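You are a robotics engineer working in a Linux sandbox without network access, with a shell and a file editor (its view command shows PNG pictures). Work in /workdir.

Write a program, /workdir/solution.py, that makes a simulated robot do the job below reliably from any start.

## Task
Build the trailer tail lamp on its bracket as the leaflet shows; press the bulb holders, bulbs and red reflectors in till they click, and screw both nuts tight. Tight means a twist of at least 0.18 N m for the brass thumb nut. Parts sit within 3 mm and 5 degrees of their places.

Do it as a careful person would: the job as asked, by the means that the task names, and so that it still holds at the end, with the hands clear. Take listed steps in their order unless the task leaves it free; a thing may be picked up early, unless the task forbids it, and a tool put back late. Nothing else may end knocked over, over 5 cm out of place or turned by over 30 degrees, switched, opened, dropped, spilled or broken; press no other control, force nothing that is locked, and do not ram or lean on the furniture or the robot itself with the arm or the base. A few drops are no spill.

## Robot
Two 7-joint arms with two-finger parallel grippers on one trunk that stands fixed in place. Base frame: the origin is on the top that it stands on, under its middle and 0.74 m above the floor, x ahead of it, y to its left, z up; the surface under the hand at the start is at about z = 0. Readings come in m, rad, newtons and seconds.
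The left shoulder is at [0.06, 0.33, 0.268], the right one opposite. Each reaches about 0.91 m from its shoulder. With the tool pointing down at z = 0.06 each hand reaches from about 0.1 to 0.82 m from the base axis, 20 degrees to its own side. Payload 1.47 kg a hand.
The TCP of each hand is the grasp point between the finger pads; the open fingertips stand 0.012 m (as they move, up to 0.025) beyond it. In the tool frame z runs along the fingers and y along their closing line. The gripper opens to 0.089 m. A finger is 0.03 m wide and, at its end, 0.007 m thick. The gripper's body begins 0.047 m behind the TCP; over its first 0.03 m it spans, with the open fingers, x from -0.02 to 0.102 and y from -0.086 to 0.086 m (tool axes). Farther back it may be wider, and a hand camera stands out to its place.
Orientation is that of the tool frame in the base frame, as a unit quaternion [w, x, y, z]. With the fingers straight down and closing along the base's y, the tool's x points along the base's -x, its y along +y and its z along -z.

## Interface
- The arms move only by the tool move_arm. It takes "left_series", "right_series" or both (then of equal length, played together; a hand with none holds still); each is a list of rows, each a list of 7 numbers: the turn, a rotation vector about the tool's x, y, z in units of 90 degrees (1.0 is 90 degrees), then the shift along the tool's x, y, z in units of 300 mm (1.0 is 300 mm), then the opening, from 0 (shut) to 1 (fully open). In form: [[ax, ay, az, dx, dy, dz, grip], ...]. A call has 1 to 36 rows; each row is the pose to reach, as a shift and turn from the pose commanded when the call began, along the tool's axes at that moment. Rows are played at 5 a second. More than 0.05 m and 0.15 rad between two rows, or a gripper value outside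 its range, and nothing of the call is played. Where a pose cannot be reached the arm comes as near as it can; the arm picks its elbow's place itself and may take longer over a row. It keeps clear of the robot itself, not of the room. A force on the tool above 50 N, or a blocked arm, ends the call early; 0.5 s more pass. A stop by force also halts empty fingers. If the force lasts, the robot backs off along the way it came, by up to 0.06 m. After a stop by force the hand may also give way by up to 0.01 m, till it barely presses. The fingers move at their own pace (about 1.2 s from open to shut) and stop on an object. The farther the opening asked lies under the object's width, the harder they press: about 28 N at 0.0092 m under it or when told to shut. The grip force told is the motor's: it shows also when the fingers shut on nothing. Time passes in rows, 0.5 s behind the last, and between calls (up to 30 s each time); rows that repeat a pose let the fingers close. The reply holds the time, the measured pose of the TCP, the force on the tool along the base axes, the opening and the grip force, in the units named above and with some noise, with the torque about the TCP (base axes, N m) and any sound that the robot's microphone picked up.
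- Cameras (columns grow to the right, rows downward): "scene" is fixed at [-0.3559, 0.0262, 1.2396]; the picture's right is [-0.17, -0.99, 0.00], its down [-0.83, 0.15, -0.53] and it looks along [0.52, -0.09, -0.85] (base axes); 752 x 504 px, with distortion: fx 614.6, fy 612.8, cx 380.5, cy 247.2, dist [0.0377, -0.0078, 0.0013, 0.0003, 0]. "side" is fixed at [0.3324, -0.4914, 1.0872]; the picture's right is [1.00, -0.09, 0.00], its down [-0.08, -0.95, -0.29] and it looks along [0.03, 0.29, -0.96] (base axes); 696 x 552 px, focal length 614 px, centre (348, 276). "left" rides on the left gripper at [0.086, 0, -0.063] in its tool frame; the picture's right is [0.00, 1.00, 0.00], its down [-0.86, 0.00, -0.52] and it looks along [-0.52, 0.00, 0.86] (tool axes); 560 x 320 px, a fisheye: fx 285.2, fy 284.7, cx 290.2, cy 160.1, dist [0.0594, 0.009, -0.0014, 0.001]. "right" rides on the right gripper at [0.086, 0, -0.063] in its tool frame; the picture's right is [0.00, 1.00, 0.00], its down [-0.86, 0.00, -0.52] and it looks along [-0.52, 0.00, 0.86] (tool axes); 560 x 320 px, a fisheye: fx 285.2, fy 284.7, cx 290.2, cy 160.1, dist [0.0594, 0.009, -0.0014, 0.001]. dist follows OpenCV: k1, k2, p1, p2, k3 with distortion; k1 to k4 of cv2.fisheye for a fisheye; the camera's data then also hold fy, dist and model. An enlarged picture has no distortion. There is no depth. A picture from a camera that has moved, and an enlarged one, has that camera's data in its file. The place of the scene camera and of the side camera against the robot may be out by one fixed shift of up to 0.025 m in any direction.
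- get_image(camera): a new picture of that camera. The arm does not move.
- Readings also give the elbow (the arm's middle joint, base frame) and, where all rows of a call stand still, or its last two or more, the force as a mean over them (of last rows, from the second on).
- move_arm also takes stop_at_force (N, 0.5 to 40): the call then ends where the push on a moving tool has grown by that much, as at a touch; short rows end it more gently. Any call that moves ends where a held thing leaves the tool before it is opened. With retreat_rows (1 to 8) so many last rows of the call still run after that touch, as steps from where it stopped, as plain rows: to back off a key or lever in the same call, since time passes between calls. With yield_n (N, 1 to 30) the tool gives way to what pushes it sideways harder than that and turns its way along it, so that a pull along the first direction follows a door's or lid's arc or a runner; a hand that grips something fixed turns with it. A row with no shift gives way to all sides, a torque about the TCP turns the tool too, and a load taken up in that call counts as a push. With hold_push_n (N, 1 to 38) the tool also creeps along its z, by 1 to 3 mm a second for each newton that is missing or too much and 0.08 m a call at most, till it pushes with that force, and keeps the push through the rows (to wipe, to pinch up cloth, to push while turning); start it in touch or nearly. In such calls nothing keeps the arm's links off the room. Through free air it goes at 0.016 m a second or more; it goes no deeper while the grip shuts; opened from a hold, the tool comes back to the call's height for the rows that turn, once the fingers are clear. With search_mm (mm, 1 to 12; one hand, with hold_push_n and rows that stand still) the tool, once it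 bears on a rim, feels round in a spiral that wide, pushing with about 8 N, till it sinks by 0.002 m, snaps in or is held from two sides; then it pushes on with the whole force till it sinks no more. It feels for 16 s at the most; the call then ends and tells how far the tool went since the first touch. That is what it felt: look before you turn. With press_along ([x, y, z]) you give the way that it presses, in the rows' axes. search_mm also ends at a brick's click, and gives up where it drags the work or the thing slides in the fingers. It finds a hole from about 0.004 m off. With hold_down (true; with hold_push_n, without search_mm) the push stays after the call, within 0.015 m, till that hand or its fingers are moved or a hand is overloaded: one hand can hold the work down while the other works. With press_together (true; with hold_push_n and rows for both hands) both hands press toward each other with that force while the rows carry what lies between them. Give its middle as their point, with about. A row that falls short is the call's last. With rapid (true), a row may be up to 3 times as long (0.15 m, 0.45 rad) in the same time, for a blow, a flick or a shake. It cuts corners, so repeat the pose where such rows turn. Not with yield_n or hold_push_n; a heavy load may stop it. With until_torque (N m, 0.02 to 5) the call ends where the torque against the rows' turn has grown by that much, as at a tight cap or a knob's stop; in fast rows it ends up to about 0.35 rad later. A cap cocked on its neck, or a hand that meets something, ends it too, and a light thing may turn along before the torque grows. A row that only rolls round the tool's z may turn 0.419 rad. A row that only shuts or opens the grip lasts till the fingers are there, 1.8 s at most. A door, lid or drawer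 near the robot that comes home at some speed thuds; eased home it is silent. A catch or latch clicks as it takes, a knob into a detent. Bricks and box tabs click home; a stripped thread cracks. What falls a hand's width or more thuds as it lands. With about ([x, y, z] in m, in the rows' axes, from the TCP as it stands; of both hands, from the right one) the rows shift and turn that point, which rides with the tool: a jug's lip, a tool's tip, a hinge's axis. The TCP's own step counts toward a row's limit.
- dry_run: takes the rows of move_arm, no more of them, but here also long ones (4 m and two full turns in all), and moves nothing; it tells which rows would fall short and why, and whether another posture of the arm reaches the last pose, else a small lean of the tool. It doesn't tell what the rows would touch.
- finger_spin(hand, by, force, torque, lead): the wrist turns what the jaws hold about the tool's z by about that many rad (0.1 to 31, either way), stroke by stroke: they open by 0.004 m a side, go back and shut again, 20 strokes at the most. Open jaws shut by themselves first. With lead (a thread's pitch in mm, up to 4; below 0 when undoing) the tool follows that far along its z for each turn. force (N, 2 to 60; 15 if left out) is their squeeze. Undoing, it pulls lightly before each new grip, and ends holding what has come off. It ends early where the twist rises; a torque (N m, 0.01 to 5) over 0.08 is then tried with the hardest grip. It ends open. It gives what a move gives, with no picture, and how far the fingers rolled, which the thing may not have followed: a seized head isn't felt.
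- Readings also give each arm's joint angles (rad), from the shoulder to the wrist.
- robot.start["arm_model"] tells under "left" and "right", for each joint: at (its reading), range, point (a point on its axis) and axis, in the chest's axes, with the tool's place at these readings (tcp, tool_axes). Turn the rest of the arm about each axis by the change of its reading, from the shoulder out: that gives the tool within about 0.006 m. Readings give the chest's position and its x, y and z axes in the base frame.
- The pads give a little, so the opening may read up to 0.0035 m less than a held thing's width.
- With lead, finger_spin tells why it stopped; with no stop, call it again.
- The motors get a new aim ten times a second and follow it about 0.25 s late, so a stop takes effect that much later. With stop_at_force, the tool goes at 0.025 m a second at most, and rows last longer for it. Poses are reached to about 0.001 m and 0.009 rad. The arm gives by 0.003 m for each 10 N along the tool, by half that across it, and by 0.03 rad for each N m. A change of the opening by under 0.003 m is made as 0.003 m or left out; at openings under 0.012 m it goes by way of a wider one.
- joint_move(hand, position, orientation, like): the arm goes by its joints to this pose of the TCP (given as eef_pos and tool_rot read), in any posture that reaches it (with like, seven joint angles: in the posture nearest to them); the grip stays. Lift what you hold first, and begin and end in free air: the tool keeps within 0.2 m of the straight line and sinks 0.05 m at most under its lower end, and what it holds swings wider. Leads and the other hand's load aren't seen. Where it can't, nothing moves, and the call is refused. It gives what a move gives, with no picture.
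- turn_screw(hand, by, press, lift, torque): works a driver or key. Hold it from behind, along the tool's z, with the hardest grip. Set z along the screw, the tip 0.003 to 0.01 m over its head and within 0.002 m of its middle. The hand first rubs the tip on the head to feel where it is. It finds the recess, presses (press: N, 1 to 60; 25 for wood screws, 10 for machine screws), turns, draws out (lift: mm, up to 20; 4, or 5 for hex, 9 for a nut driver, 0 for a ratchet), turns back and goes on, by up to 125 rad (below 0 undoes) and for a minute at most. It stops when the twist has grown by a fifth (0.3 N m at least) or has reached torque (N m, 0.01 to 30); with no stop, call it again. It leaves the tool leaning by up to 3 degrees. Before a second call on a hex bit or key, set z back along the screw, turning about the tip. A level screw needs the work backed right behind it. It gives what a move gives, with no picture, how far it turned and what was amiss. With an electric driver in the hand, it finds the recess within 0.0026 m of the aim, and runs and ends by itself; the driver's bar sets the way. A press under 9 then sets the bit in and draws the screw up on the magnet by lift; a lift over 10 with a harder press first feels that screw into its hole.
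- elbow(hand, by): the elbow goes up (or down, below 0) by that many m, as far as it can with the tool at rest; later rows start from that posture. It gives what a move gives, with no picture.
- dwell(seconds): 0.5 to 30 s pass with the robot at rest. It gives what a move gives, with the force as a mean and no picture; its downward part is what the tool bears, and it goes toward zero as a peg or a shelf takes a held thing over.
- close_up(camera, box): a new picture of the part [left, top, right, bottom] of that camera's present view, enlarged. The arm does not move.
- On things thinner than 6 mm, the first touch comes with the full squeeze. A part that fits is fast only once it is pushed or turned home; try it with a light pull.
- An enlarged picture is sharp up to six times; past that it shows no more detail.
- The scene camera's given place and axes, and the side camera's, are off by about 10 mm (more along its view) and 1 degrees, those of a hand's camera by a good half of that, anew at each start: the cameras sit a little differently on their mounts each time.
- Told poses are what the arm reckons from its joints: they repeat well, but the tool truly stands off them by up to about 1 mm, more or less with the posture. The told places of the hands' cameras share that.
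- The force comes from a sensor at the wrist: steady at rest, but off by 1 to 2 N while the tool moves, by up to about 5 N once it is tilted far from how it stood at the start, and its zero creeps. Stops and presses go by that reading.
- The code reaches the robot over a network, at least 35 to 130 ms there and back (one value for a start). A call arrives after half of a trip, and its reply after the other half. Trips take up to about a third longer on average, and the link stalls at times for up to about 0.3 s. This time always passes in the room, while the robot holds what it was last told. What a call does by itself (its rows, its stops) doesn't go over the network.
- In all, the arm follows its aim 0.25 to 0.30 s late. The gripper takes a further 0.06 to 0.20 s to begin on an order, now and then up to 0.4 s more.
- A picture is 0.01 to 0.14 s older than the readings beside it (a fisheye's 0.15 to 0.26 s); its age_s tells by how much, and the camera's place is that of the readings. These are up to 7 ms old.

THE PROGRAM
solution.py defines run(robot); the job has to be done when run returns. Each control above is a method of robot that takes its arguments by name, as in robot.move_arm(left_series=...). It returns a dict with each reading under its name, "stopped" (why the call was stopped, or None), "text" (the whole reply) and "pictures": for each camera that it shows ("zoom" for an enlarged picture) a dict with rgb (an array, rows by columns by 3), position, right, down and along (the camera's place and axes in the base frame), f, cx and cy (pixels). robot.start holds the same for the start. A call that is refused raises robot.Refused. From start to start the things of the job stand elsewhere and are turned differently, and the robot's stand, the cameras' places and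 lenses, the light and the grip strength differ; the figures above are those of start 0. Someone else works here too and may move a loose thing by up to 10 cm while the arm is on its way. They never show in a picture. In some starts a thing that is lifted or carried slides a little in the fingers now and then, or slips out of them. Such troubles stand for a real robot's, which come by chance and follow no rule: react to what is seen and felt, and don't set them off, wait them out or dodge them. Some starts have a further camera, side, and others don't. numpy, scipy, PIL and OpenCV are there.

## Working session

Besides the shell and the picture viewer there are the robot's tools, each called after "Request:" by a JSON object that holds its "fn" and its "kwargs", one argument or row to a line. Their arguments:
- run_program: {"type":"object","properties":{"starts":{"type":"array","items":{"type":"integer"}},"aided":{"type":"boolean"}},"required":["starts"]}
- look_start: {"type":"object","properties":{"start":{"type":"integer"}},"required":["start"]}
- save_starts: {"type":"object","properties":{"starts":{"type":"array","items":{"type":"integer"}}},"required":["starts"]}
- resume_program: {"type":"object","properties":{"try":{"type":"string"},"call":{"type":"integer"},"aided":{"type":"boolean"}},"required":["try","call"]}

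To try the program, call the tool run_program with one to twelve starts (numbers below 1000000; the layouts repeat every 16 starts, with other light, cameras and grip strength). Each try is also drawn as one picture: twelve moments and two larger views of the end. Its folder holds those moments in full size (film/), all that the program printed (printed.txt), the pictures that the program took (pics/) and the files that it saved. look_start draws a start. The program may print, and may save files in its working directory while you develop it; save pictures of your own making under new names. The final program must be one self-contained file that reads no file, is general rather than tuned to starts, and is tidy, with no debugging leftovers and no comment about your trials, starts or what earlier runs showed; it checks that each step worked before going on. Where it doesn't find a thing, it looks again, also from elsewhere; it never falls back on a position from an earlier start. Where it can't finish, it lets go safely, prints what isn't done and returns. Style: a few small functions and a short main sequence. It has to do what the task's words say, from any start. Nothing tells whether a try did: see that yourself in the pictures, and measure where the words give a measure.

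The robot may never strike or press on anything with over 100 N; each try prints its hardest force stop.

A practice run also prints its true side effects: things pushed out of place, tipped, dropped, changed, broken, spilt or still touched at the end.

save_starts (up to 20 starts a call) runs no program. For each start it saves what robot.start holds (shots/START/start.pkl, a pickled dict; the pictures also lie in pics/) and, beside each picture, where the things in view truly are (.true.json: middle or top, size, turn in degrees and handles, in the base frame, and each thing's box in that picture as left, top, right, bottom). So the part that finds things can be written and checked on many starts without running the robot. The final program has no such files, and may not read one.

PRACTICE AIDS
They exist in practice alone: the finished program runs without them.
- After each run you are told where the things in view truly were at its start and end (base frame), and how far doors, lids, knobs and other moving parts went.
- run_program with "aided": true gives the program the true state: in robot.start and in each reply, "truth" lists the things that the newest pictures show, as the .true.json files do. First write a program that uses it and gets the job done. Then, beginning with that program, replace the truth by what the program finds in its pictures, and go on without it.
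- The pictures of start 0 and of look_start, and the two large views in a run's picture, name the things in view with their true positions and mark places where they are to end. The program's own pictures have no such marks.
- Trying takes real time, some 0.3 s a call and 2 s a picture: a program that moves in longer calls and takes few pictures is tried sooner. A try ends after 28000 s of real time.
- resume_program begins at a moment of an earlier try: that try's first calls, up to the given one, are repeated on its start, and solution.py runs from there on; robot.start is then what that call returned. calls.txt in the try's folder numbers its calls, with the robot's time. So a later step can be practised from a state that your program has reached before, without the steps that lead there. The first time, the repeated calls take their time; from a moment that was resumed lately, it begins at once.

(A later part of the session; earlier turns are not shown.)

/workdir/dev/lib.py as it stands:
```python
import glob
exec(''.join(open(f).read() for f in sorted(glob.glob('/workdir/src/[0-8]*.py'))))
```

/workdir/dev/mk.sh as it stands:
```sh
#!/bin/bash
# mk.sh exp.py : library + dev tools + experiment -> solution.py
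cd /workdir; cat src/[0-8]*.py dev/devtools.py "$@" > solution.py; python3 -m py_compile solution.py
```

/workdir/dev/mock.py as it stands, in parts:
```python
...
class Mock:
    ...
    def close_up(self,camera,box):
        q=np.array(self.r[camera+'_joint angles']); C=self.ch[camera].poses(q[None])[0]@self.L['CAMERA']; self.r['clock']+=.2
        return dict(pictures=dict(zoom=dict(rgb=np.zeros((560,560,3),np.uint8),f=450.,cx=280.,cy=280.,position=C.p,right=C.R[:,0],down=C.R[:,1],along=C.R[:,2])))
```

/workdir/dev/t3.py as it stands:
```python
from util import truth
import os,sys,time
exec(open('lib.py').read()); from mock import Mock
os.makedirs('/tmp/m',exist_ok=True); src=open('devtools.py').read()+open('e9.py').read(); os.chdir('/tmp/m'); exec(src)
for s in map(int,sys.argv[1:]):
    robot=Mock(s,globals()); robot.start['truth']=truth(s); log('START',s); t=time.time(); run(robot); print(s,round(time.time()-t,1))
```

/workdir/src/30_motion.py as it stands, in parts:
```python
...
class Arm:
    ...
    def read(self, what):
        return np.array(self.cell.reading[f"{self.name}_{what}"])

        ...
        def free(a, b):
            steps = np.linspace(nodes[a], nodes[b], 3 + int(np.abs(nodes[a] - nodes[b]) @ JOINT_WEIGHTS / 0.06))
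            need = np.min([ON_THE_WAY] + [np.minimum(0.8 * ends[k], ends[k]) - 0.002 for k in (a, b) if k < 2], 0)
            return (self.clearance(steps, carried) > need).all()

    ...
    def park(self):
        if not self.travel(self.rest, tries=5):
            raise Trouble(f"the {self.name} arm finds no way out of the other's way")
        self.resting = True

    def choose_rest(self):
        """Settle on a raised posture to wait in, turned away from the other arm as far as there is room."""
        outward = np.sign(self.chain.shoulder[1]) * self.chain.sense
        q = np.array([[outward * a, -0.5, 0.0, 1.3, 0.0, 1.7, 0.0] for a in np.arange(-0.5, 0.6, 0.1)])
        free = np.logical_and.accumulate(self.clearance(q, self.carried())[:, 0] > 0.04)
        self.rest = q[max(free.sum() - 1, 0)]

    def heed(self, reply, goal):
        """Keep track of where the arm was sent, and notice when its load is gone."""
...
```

```bash
cd /workdir/dev; sed -i "s/return dict(pictures=dict(zoom/return dict(text='',pictures=dict(zoom/" mock.py; python3 t3.py $(seq 0 15) | grep -v clock | tr '\n' ';'; awk '/START/{printf "\n%s ",$2} /picture/{printf "%s ",substr($2,6,1)} /no view/{printf "X "} /False/{printf "F "}' /tmp/m/log.txt
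```

```text
0 o o Traceback (most recent call last):
  File "/workdir/dev/t3.py", line 6, in <module>
    robot=Mock(s,globals()); robot.start['truth']=truth(s); log('START',s); t=time.time(); run(robot); print(s,round(time.time()-t,1))
                                                                                           ~~~^^^^^^^
  File "<string>", line 53, in run
  File "<string>", line 507, in look_at
  File "<string>", line 388, in travel
  File "<string>", line 401, in park
  File "<string>", line 388, in travel
  File "<string>", line 401, in park
  File "<string>", line 388, in travel
  File "<string>", line 401, in park
  File "<string>", line 388, in travel
  File "<string>", line 401, in park
  File "<string>", line 388, in travel
  File "<string>", line 401, in park
  File "<string>", line 388, in travel
  File "<string>", line 401, in park
  File "<string>", line 388, in travel
  File "<string>", line 401, in park
  File "<string>", line 388, in travel
  File "<string>", line 401, in park
  File "<string>", line 388, in travel
  File "<string>", line 401, in park
  File "<string>", line 388, in travel
  File "<string>", line 401, in park
  File "<string>", line 388, in travel
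  File "<string>", line 401, in park
  File "<string>", line 388, in travel
  File "<string>", line 401, in park
  File "<string>", line 388, in travel
  File "<string>", line 401, in park
  File "<string>", line 388, in travel
  File "<string>", line 401, in park
  File "<string>", line 388, in travel
  File "<string>", line 401, in park
  File "<string>", line 388, in travel
  File "<string>", line 401, in park
  File "<string>", line 388, in travel
  File "<string>", line 401, in park
  File "<string>", line 388, in travel
  File "<string>", line 401, in park
  File "<string>", line 388, in travel
  File "<string>", line 401, in park
  File "<string>", line 388, in travel
  File "<string>", line 401, in park
  File "<string>", line 388, in travel
  File "<string>", line 401, in park
  File "<string>", line 388, in travel
  File "<string>", line 401, in park
  File "<string>", line 388, in travel
  File "<string>", line 401, in park
  File "<string>", line 388, in travel
  File "<string>", line 401, in park
  File "<string>", line 388, in travel
  File "<string>", line 401, in park
  File "<string>", line 388, in travel
  File "<string>", line 401, in park
  File "<string>", line 388, in travel
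  File "<string>", line 401, in park
  File "<string>", line 388, in travel
  File "<string>", line 401, in park
  File "<string>", line 388, in travel
  File "<string>", line 401, in park
  File "<string>", line 388, in travel
  File "<string>", line 401, in park
  File "<string>", line 388, in travel
  File "<string>", line 401, in park
  File "<string>", line 388, in travel
  File "<string>", line 401, in park
  File "<string>", line 388, in travel
  File "<string>", line 401, in park
  File "<string>", line 388, in travel
  File "<string>", line 401, in park
  File "<string>", line 388, in travel
  File "<string>", line 401, in park
  File "<string>", line 388, in travel
  File "<string>", line 401, in park
  File "<string>", line 388, in travel
  File "<string>", line 401, in park
  File "<string>", line 388, in travel
  File "<string>", line 401, in park
  File "<string>", line 388, in travel
  File "<string>", line 401, in park
  File "<string>", line 388, in travel
  File "<string>", line 401, in park
  File "<string>", line 388, in travel
  File "<string>", line 401, in park
  File "<string>", line 388, in travel
  File "<string>", line 401, in park
  File "<string>", line 388, in travel
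  File "<string>", line 401, in park
  File "<string>", line 388, in travel
  File "<string>", line 401, in park
  File "<string>", line 388, in travel
  File "<string>", line 401, in park
  File "<string>", line 388, in travel
  File "<string>", line 401, in park
  File "<string>", line 388, in travel
  File "<string>", line 401, in park
  File "<string>", line 388, in travel
  File "<string>", line 401, in park
  File "<string>", line 388, in travel
  File "<string>", line 401, in park
  File "<string>", line 388, in travel
  File "<string>", line 401, in park
  File "<string>", line 388, in travel
  File "<string>", line 401, in park
  File "<string>", line 388, in travel
  File "<string>", line 401, in park
  File "<string>", line 388, in travel
  File "<string>", line 401, in park
  File "<string>", line 388, in travel
  File "<string>", line 401, in park
  File "<string>", line 388, in travel
  File "<string>", line 401, in park
  File "<string>", line 388, in travel
  File "<string>", line 401, in park
  File "<string>", line 388, in travel
  File "<string>", line 401, in park
  File "<string>", line 388, in travel
  File "<string>", line 401, in park
  File "<string>", line 388, in travel
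  File "<string>", line 401, in park
  File "<string>", line 388, in travel
  File "<string>", line 401, in park
  File "<string>", line 388, in travel
  File "<string>", line 401, in park
  File "<string>", line 388, in travel
  File "<string>", line 401, in park
  File "<string>", line 388, in travel
  File "<string>", line 401, in park
  File "<string>", line 388, in travel
  File "<string>", line 401, in park
  File "<string>", line 388, in travel
  File "<string>", line 401, in park
  File "<string>", line 388, in travel
  File "<string>", line 401, in park
  File "<string>", line 388, in travel
  File "<string>", line 401, in park
  File "<string>", line 388, in travel
  File "<string>", line 401, in park
  File "<string>", line 388, in travel
  File "<string>", line 401, in park
  File "<string>", line 388, in travel
  File "<string>", line 401, in park
  File "<string>", line 388, in travel
  File "<string>", line 401, in park
  File "<string>", line 388, in travel
  File "<string>", line 401, in park
  File "<string>", line 388, in travel
  File "<string>", line 401, in park
  File "<string>", line 388, in travel
  File "<string>", line 401, in park
  File "<string>", line 388, in travel
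  File "<string>", line 401, in park
  File "<string>", line 388, in travel
  File "<string>", line 401, in park
  File "<string>", line 388, in travel
  File "<string>", line 401, in park
  File "<string>", line 388, in travel
  File "<string>", line 401, in park
  File "<string>", line 388, in travel
  File "<string>", line 401, in park
  File "<string>", line 388, in travel
  File "<string>", line 401, in park
  File "<string>", line 388, in travel
  File "<string>", line 401, in park
  File "<string>", line 388, in travel
  File "<string>", line 401, in park
  File "<string>", line 388, in travel
  File "<string>", line 401, in park
  File "<string>", line 388, in travel
  File "<string>", line 401, in park
  File "<string>", line 388, in travel
  File "<string>", line 401, in park
  File "<string>", line 388, in travel
  File "<string>", line 401, in park
  File "<string>", line 388, in travel
  File "<string>", line 401, in park
  File "<string>", line 388, in travel
  File "<string>", line 401, in park
  File "<string>", line 388, in travel
  File "<string>", line 401, in park
  File "<string>", line 388, in travel
  File "<string>", line 401, in park
  File "<string>", line 388, in travel
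  File "<string>", line 401, in park
  File "<string>", line 388, in travel
  File "<string>", line 401, in park
  File "<string>", line 388, in travel
  File "<string>", line 401, in park
  File "<string>", line 388, in travel
  File "<string>", line 401, in park
  File "<string>", line 388, in travel
  File "<string>", line 401, in park
  File "<string>", line 388, in travel
  File "<string>", line 401, in park
  File "<string>", line 388, in travel
  File "<string>", line 401, in park
  File "<string>", line 388, in travel
  File "<string>", line 401, in park
  File "<string>", line 388, in travel
  File "<string>", line 401, in park
  File "<string>", line 388, in travel
  File "<string>", line 401, in park
  File "<string>", line 388, in travel
  File "<string>", line 401, in park
  File "<string>", line 388, in travel
  File "<string>", line 401, in park
  File "<string>", line 388, in travel
  File "<string>", line 401, in park
  File "<string>", line 388, in travel
  File "<string>", line 401, in park
  File "<string>", line 388, in travel
  File "<string>", line 401, in park
  File "<string>", line 388, in travel
  File "<string>", line 401, in park
  File "<string>", line 388, in travel
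  File "<string>", line 401, in park
  File "<string>", line 388, in travel
  File "<string>", line 401, in park
  File "<string>", line 388, in travel
  File "<string>", line 401, in park
  File "<string>", line 388, in travel
  File "<string>", line 401, in park
  File "<string>", line 388, in travel
  File "<string>", line 401, in park
  File "<string>", line 388, in travel
  File "<string>", line 401, in park
  File "<string>", line 388, in travel
  File "<string>", line 401, in park
  File "<string>", line 388, in travel
  File "<string>", line 401, in park
  File "<string>", line 388, in travel
  File "<string>", line 401, in park
  File "<string>", line 388, in travel
  File "<string>", line 401, in park
  File "<string>", line 388, in travel
  File "<string>", line 401, in park
  File "<string>", line 388, in travel
  File "<string>", line 401, in park
  File "<string>", line 388, in travel
  File "<string>", line 401, in park
  File "<string>", line 388, in travel
  File "<string>", line 401, in park
  File "<string>", line 388, in travel
  File "<string>", line 401, in park
  File "<string>", line 388, in travel
  File "<string>", line 401, in park
  File "<string>", line 388, in travel
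  File "<string>", line 401, in park
  File "<string>", line 388, in travel
  File "<string>", line 401, in park
  File "<string>", line 388, in travel
  File "<string>", line 401, in park
  File "<string>", line 388, in travel
  File "<string>", line 401, in park
  File "<string>", line 388, in travel
  File "<string>", line 401, in park
  File "<string>", line 388, in travel
  File "<string>", line 401, in park
  File "<string>", line 388, in travel
  File "<string>", line 401, in park
  File "<string>", line 388, in travel
  File "<string>", line 401, in park
  File "<string>", line 388, in travel
  File "<string>", line 401, in park
  File "<string>", line 388, in travel
  File "<string>", line 401, in park
  File "<string>", line 388, in travel
  File "<string>", line 401, in park
  File "<string>", line 388, in travel
  File "<string>", line 401, in park
  File "<string>", line 388, in travel
  File "<string>", line 401, in park
  File "<string>", line 388, in travel
  File "<string>", line 401, in park
  File "<string>", line 388, in travel
  File "<string>", line 401, in park
  File "<string>", line 388, in travel
  File "<string>", line 401, in park
  File "<string>", line 388, in travel
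  File "<string>", line 401, in park
  File "<string>", line 388, in travel
  File "<string>", line 401, in park
  File "<string>", line 388, in travel
  File "<string>", line 401, in park
  File "<string>", line 388, in travel
  File "<string>", line 401, in park
  File "<string>", line 388, in travel
  File "<string>", line 401, in park
  File "<string>", line 388, in travel
  File "<string>", line 401, in park
  File "<string>", line 388, in travel
  File "<string>", line 401, in park
  File "<string>", line 388, in travel
  File "<string>", line 401, in park
  File "<string>", line 388, in travel
  File "<string>", line 401, in park
  File "<string>", line 388, in travel
  File "<string>", line 401, in park
  File "<string>", line 388, in travel
  File "<string>", line 401, in park
  File "<string>", line 388, in travel
  File "<string>", line 401, in park
  File "<string>", line 388, in travel
  File "<string>", line 401, in park
  File "<string>", line 388, in travel
  File "<string>", line 401, in park
  File "<string>", line 388, in travel
  File "<string>", line 401, in park
  File "<string>", line 388, in travel
  File "<string>", line 401, in park
  File "<string>", line 388, in travel
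  File "<string>", line 401, in park
  File "<string>", line 388, in travel
  File "<string>", line 401, in park
  File "<string>", line 388, in travel
  File "<string>", line 401, in park
  File "<string>", line 388, in travel
  File "<string>", line 401, in park
  File "<string>", line 388, in travel
  File "<string>", line 401, in park
  File "<string>", line 388, in travel
  File "<string>", line 401, in park
  File "<string>", line 388, in travel
  File "<string>", line 401, in park
  File "<string>", line 388, in travel
  File "<string>", line 401, in park
  File "<string>", line 388, in travel
  File "<string>", line 401, in park
  File "<string>", line 388, in travel
  File "<string>", line 401, in park
  File "<string>", line 388, in travel
  File "<string>", line 401, in park
  File "<string>", line 388, in travel
  File "<string>", line 401, in park
  File "<string>", line 388, in travel
  File "<string>", line 401, in park
  File "<string>", line 388, in travel
  File "<string>", line 401, in park
  File "<string>", line 388, in travel
  File "<string>", line 401, in park
  File "<string>", line 388, in travel
  File "<string>", line 401, in park
  File "<string>", line 388, in travel
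  File "<string>", line 401, in park
  File "<string>", line 388, in travel
  File "<string>", line 401, in park
  File "<string>", line 388, in travel
  File "<string>", line 401, in park
  File "<string>", line 388, in travel
  File "<string>", line 401, in park
  File "<string>", line 388, in travel
  File "<string>", line 401, in park
  File "<string>", line 388, in travel
  File "<string>", line 401, in park
  File "<string>", line 388, in travel
  File "<string>", line 401, in park
  File "<string>", line 388, in travel
  File "<string>", line 401, in park
  File "<string>", line 388, in travel
  File "<string>", line 401, in park
  File "<string>", line 388, in travel
  File "<string>", line 401, in park
  File "<string>", line 388, in travel
  File "<string>", line 401, in park
  File "<string>", line 388, in travel
  File "<string>", line 401, in park
  File "<string>", line 388, in travel
  File "<string>", line 401, in park
  File "<string>", line 388, in travel
  File "<string>", line 401, in park
  File "<string>", line 388, in travel
  File "<string>", line 401, in park
  File "<string>", line 388, in travel
  File "<string>", line 401, in park
  File "<string>", line 388, in travel
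  File "<string>", line 401, in park
  File "<string>", line 388, in travel
  File "<string>", line 401, in park
  File "<string>", line 388, in travel
  File "<string>", line 401, in park
  File "<string>", line 388, in travel
  File "<string>", line 401, in park
  File "<string>", line 388, in travel
  File "<string>", line 401, in park
  File "<string>", line 388, in travel
  File "<string>", line 401, in park
  File "<string>", line 388, in travel
< truncated lines 392-611 >
... line 388, in travel
  File "<string>", line 401, in park
  File "<string>", line 388, in travel
  File "<string>", line 401, in park
  File "<string>", line 388, in travel
  File "<string>", line 401, in park
  File "<string>", line 388, in travel
  File "<string>", line 401, in park
  File "<string>", line 388, in travel
  File "<string>", line 401, in park
  File "<string>", line 388, in travel
  File "<string>", line 401, in park
  File "<string>", line 388, in travel
  File "<string>", line 401, in park
  File "<string>", line 388, in travel
  File "<string>", line 401, in park
  File "<string>", line 388, in travel
  File "<string>", line 401, in park
  File "<string>", line 388, in travel
  File "<string>", line 401, in park
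  File "<string>", line 388, in travel
  File "<string>", line 401, in park
  File "<string>", line 388, in travel
  File "<string>", line 401, in park
  File "<string>", line 388, in travel
  File "<string>", line 401, in park
  File "<string>", line 388, in travel
  File "<string>", line 401, in park
  File "<string>", line 388, in travel
  File "<string>", line 401, in park
  File "<string>", line 388, in travel
  File "<string>", line 401, in park
  File "<string>", line 388, in travel
  File "<string>", line 401, in park
  File "<string>", line 388, in travel
  File "<string>", line 401, in park
  File "<string>", line 388, in travel
  File "<string>", line 401, in park
  File "<string>", line 388, in travel
  File "<string>", line 401, in park
  File "<string>", line 388, in travel
  File "<string>", line 401, in park
  File "<string>", line 388, in travel
  File "<string>", line 401, in park
  File "<string>", line 388, in travel
  File "<string>", line 401, in park
  File "<string>", line 388, in travel
  File "<string>", line 401, in park
  File "<string>", line 388, in travel
  File "<string>", line 401, in park
  File "<string>", line 388, in travel
  File "<string>", line 401, in park
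  File "<string>", line 388, in travel
  File "<string>", line 401, in park
  File "<string>", line 388, in travel
  File "<string>", line 401, in park
  File "<string>", line 388, in travel
  File "<string>", line 401, in park
  File "<string>", line 388, in travel
  File "<string>", line 401, in park
  File "<string>", line 388, in travel
  File "<string>", line 401, in park
  File "<string>", line 388, in travel
  File "<string>", line 401, in park
  File "<string>", line 388, in travel
  File "<string>", line 401, in park
  File "<string>", line 388, in travel
  File "<string>", line 401, in park
  File "<string>", line 388, in travel
  File "<string>", line 401, in park
  File "<string>", line 388, in travel
  File "<string>", line 401, in park
  File "<string>", line 388, in travel
  File "<string>", line 401, in park
  File "<string>", line 388, in travel
  File "<string>", line 401, in park
  File "<string>", line 388, in travel
  File "<string>", line 401, in park
  File "<string>", line 388, in travel
  File "<string>", line 401, in park
  File "<string>", line 388, in travel
  File "<string>", line 401, in park
  File "<string>", line 388, in travel
  File "<string>", line 401, in park
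  File "<string>", line 388, in travel
  File "<string>", line 401, in park
  File "<string>", line 388, in travel
  File "<string>", line 401, in park
  File "<string>", line 388, in travel
  File "<string>", line 401, in park
  File "<string>", line 388, in travel
  File "<string>", line 401, in park
  File "<string>", line 388, in travel
  File "<string>", line 401, in park
  File "<string>", line 388, in travel
  File "<string>", line 401, in park
  File "<string>", line 388, in travel
  File "<string>", line 401, in park
  File "<string>", line 388, in travel
  File "<string>", line 401, in park
  File "<string>", line 388, in travel
  File "<string>", line 401, in park
  File "<string>", line 388, in travel
  File "<string>", line 401, in park
  File "<string>", line 388, in travel
  File "<string>", line 401, in park
  File "<string>", line 388, in travel
  File "<string>", line 401, in park
  File "<string>", line 388, in travel
  File "<string>", line 401, in park
  File "<string>", line 388, in travel
  File "<string>", line 401, in park
  File "<string>", line 388, in travel
  File "<string>", line 401, in park
  File "<string>", line 388, in travel
  File "<string>", line 401, in park
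  File "<string>", line 388, in travel
  File "<string>", line 401, in park
  File "<string>", line 388, in travel
  File "<string>", line 401, in park
  File "<string>", line 388, in travel
  File "<string>", line 401, in park
  File "<string>", line 388, in travel
  File "<string>", line 401, in park
  File "<string>", line 388, in travel
  File "<string>", line 401, in park
  File "<string>", line 388, in travel
  File "<string>", line 401, in park
  File "<string>", line 388, in travel
  File "<string>", line 401, in park
  File "<string>", line 388, in travel
  File "<string>", line 401, in park
  File "<string>", line 388, in travel
  File "<string>", line 401, in park
  File "<string>", line 388, in travel
  File "<string>", line 401, in park
  File "<string>", line 388, in travel
  File "<string>", line 401, in park
  File "<string>", line 388, in travel
  File "<string>", line 401, in park
  File "<string>", line 388, in travel
  File "<string>", line 401, in park
  File "<string>", line 388, in travel
  File "<string>", line 401, in park
  File "<string>", line 388, in travel
  File "<string>", line 401, in park
  File "<string>", line 388, in travel
  File "<string>", line 401, in park
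  File "<string>", line 388, in travel
  File "<string>", line 401, in park
  File "<string>", line 388, in travel
  File "<string>", line 401, in park
  File "<string>", line 388, in travel
  File "<string>", line 401, in park
  File "<string>", line 388, in travel
  File "<string>", line 401, in park
  File "<string>", line 388, in travel
  File "<string>", line 401, in park
  File "<string>", line 388, in travel
  File "<string>", line 401, in park
  File "<string>", line 388, in travel
  File "<string>", line 401, in park
  File "<string>", line 388, in travel
  File "<string>", line 401, in park
  File "<string>", line 388, in travel
  File "<string>", line 401, in park
  File "<string>", line 388, in travel
  File "<string>", line 401, in park
  File "<string>", line 388, in travel
  File "<string>", line 401, in park
  File "<string>", line 388, in travel
  File "<string>", line 401, in park
  File "<string>", line 388, in travel
  File "<string>", line 401, in park
  File "<string>", line 388, in travel
  File "<string>", line 401, in park
  File "<string>", line 388, in travel
  File "<string>", line 401, in park
  File "<string>", line 388, in travel
  File "<string>", line 401, in park
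  File "<string>", line 388, in travel
  File "<string>", line 401, in park
  File "<string>", line 388, in travel
  File "<string>", line 401, in park
  File "<string>", line 388, in travel
  File "<string>", line 401, in park
  File "<string>", line 388, in travel
  File "<string>", line 401, in park
  File "<string>", line 388, in travel
  File "<string>", line 401, in park
  File "<string>", line 388, in travel
  File "<string>", line 401, in park
  File "<string>", line 388, in travel
  File "<string>", line 401, in park
  File "<string>", line 388, in travel
  File "<string>", line 401, in park
  File "<string>", line 388, in travel
  File "<string>", line 401, in park
  File "<string>", line 388, in travel
  File "<string>", line 401, in park
  File "<string>", line 388, in travel
  File "<string>", line 401, in park
  File "<string>", line 388, in travel
  File "<string>", line 401, in park
  File "<string>", line 388, in travel
  File "<string>", line 401, in park
  File "<string>", line 388, in travel
  File "<string>", line 401, in park
  File "<string>", line 388, in travel
  File "<string>", line 401, in park
  File "<string>", line 388, in travel
  File "<string>", line 401, in park
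  File "<string>", line 388, in travel
  File "<string>", line 401, in park
  File "<string>", line 388, in travel
  File "<string>", line 401, in park
  File "<string>", line 388, in travel
  File "<string>", line 401, in park
  File "<string>", line 388, in travel
  File "<string>", line 401, in park
  File "<string>", line 388, in travel
  File "<string>", line 401, in park
  File "<string>", line 388, in travel
  File "<string>", line 401, in park
  File "<string>", line 388, in travel
  File "<string>", line 401, in park
  File "<string>", line 388, in travel
  File "<string>", line 401, in park
  File "<string>", line 388, in travel
  File "<string>", line 401, in park
  File "<string>", line 388, in travel
  File "<string>", line 401, in park
  File "<string>", line 388, in travel
  File "<string>", line 401, in park
  File "<string>", line 388, in travel
  File "<string>", line 401, in park
  File "<string>", line 388, in travel
  File "<string>", line 401, in park
  File "<string>", line 388, in travel
  File "<string>", line 401, in park
  File "<string>", line 388, in travel
  File "<string>", line 401, in park
  File "<string>", line 388, in travel
  File "<string>", line 401, in park
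  File "<string>", line 388, in travel
  File "<string>", line 401, in park
  File "<string>", line 388, in travel
  File "<string>", line 401, in park
  File "<string>", line 388, in travel
  File "<string>", line 401, in park
  File "<string>", line 388, in travel
  File "<string>", line 401, in park
  File "<string>", line 388, in travel
  File "<string>", line 401, in park
  File "<string>", line 388, in travel
  File "<string>", line 401, in park
  File "<string>", line 388, in travel
  File "<string>", line 401, in park
  File "<string>", line 388, in travel
  File "<string>", line 401, in park
  File "<string>", line 388, in travel
  File "<string>", line 401, in park
  File "<string>", line 388, in travel
  File "<string>", line 401, in park
  File "<string>", line 388, in travel
  File "<string>", line 401, in park
  File "<string>", line 388, in travel
  File "<string>", line 401, in park
  File "<string>", line 388, in travel
  File "<string>", line 401, in park
  File "<string>", line 388, in travel
  File "<string>", line 401, in park
  File "<string>", line 388, in travel
  File "<string>", line 401, in park
  File "<string>", line 388, in travel
  File "<string>", line 401, in park
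  File "<string>", line 388, in travel
  File "<string>", line 401, in park
  File "<string>", line 388, in travel
  File "<string>", line 401, in park
  File "<string>", line 388, in travel
  File "<string>", line 401, in park
  File "<string>", line 388, in travel
  File "<string>", line 401, in park
  File "<string>", line 388, in travel
  File "<string>", line 401, in park
  File "<string>", line 388, in travel
  File "<string>", line 401, in park
  File "<string>", line 388, in travel
  File "<string>", line 401, in park
  File "<string>", line 388, in travel
  File "<string>", line 401, in park
  File "<string>", line 388, in travel
  File "<string>", line 401, in park
  File "<string>", line 388, in travel
  File "<string>", line 401, in park
  File "<string>", line 388, in travel
  File "<string>", line 401, in park
  File "<string>", line 388, in travel
  File "<string>", line 401, in park
  File "<string>", line 388, in travel
  File "<string>", line 401, in park
  File "<string>", line 388, in travel
  File "<string>", line 401, in park
  File "<string>", line 388, in travel
  File "<string>", line 401, in park
  File "<string>", line 388, in travel
  File "<string>", line 401, in park
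  File "<string>", line 388, in travel
  File "<string>", line 401, in park
  File "<string>", line 388, in travel
  File "<string>", line 401, in park
  File "<string>", line 388, in travel
  File "<string>", line 401, in park
  File "<string>", line 388, in travel
  File "<string>", line 401, in park
  File "<string>", line 388, in travel
  File "<string>", line 401, in park
  File "<string>", line 388, in travel
  File "<string>", line 401, in park
  File "<string>", line 388, in travel
  File "<string>", line 401, in park
  File "<string>", line 388, in travel
  File "<string>", line 401, in park
  File "<string>", line 388, in travel
  File "<string>", line 401, in park
  File "<string>", line 388, in travel
  File "<string>", line 401, in park
  File "<string>", line 388, in travel
  File "<string>", line 401, in park
  File "<string>", line 388, in travel
  File "<string>", line 401, in park
  File "<string>", line 388, in travel
  File "<string>", line 401, in park
  File "<string>", line 388, in travel
  File "<string>", line 401, in park
  File "<string>", line 388, in travel
  File "<string>", line 401, in park
  File "<string>", line 388, in travel
  File "<string>", line 401, in park
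  File "<string>", line 388, in travel
  File "<string>", line 401, in park
  File "<string>", line 388, in travel
  File "<string>", line 401, in park
  File "<string>", line 388, in travel
  File "<string>", line 401, in park
  File "<string>", line 388, in travel
  File "<string>", line 401, in park
  File "<string>", line 388, in travel
  File "<string>", line 401, in park
  File "<string>", line 388, in travel
  File "<string>", line 401, in park
  File "<string>", line 388, in travel
  File "<string>", line 401, in park
  File "<string>", line 388, in travel
  File "<string>", line 401, in park
  File "<string>", line 388, in travel
  File "<string>", line 401, in park
  File "<string>", line 388, in travel
  File "<string>", line 401, in park
  File "<string>", line 388, in travel
  File "<string>", line 401, in park
  File "<string>", line 388, in travel
  File "<string>", line 401, in park
  File "<string>", line 388, in travel
  File "<string>", line 401, in park
  File "<string>", line 388, in travel
  File "<string>", line 401, in park
  File "<string>", line 388, in travel
  File "<string>", line 401, in park
  File "<string>", line 388, in travel
  File "<string>", line 401, in park
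  File "<string>", line 388, in travel
  File "<string>", line 401, in park
  File "<string>", line 388, in travel
  File "<string>", line 401, in park
  File "<string>", line 388, in travel
  File "<string>", line 401, in park
  File "<string>", line 388, in travel
  File "<string>", line 401, in park
  File "<string>", line 388, in travel
  File "<string>", line 401, in park
  File "<string>", line 388, in travel
  File "<string>", line 401, in park
  File "<string>", line 388, in travel
  File "<string>", line 401, in park
  File "<string>", line 388, in travel
  File "<string>", line 401, in park
  File "<string>", line 388, in travel
  File "<string>", line 401, in park
  File "<string>", line 388, in travel
  File "<string>", line 401, in park
  File "<string>", line 387, in travel
RecursionError: maximum recursion depth exceeded
```

```bash
cd /workdir; python3 - <<'E'
s=open('src/30_motion.py').read()
s=s.replace("        self.rest = q[max(free.sum() - 1, 0)]\n","        self.rest = q[max(free.sum() - 1, 0)]\n        self.park()\n")
open('src/30_motion.py','w').write(s)
open('dev/lib.py','w').write('''import glob,sys
sys.tracebacklimit=8; sys.setrecursionlimit(120)
for _f in sorted(glob.glob('/workdir/src/[0-8]*.py')): exec(compile(open(_f).read(),_f,'exec'))
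np.set_printoptions(precision=4,suppress=True,linewidth=170)
''')
E
sed -i 's/sys.setrecursionlimit(120)/pass/' dev/lib.py
cd dev; python3 t3.py $(seq 0 15) 2>&1 | grep -v clock | tail -20 | tr '\n' ';'; awk '/START/{printf "\n%s ",$2} /picture/{printf "%s ",substr($2,6,1)} /no view/{printf "X "} /False/{printf "F "}' /tmp/m/log.txt
```

```text
0 1.6;1 1.6;2 1.6;3 1.6;4 1.9;5 1.9;6 4.3;7 5.5;8 1.9;9 4.3;10 2.0;11 3.9;12 1.7;13 2.1;14 1.9;15 1.6;
0 o o c c c s s s s s s s s c c c s s s 
1 o o c c c s s s s s s s s s c c s s 
2 o o c c c s s s c c c s s s s s s s s 
3 o o c c c s s s c c c s s s s s s s s 
4 o o c c c s s s c c c s s s s s s s s s 
5 o o c c c s s s s s s c c c s s s s s s 
6 o o c c c s s s s s s s s s c c c s s s 
7 o o c c c s s s s c c c s s s s s s s s 
8 o o c c c s s s s s s c c c s s s s s s 
9 o o c c c s s s s s s c c c s s s s s s 
10 o o c c c s s s s s s c c c s s s s s s 
11 o o c c c s s s s s s c c c s s s s s s 
12 o o c c c s s s c c c s s s s s s s s 
13 o o c c c s s s c c c s s s s s s s s s 
14 o o c c c s s s s s s c c c s s s s s s 
15 o o c c c s s s c c c s s s s s s s s 
```

```bash
cd /workdir; dev/mk.sh dev/e9.py
```

```text
(no output)
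```

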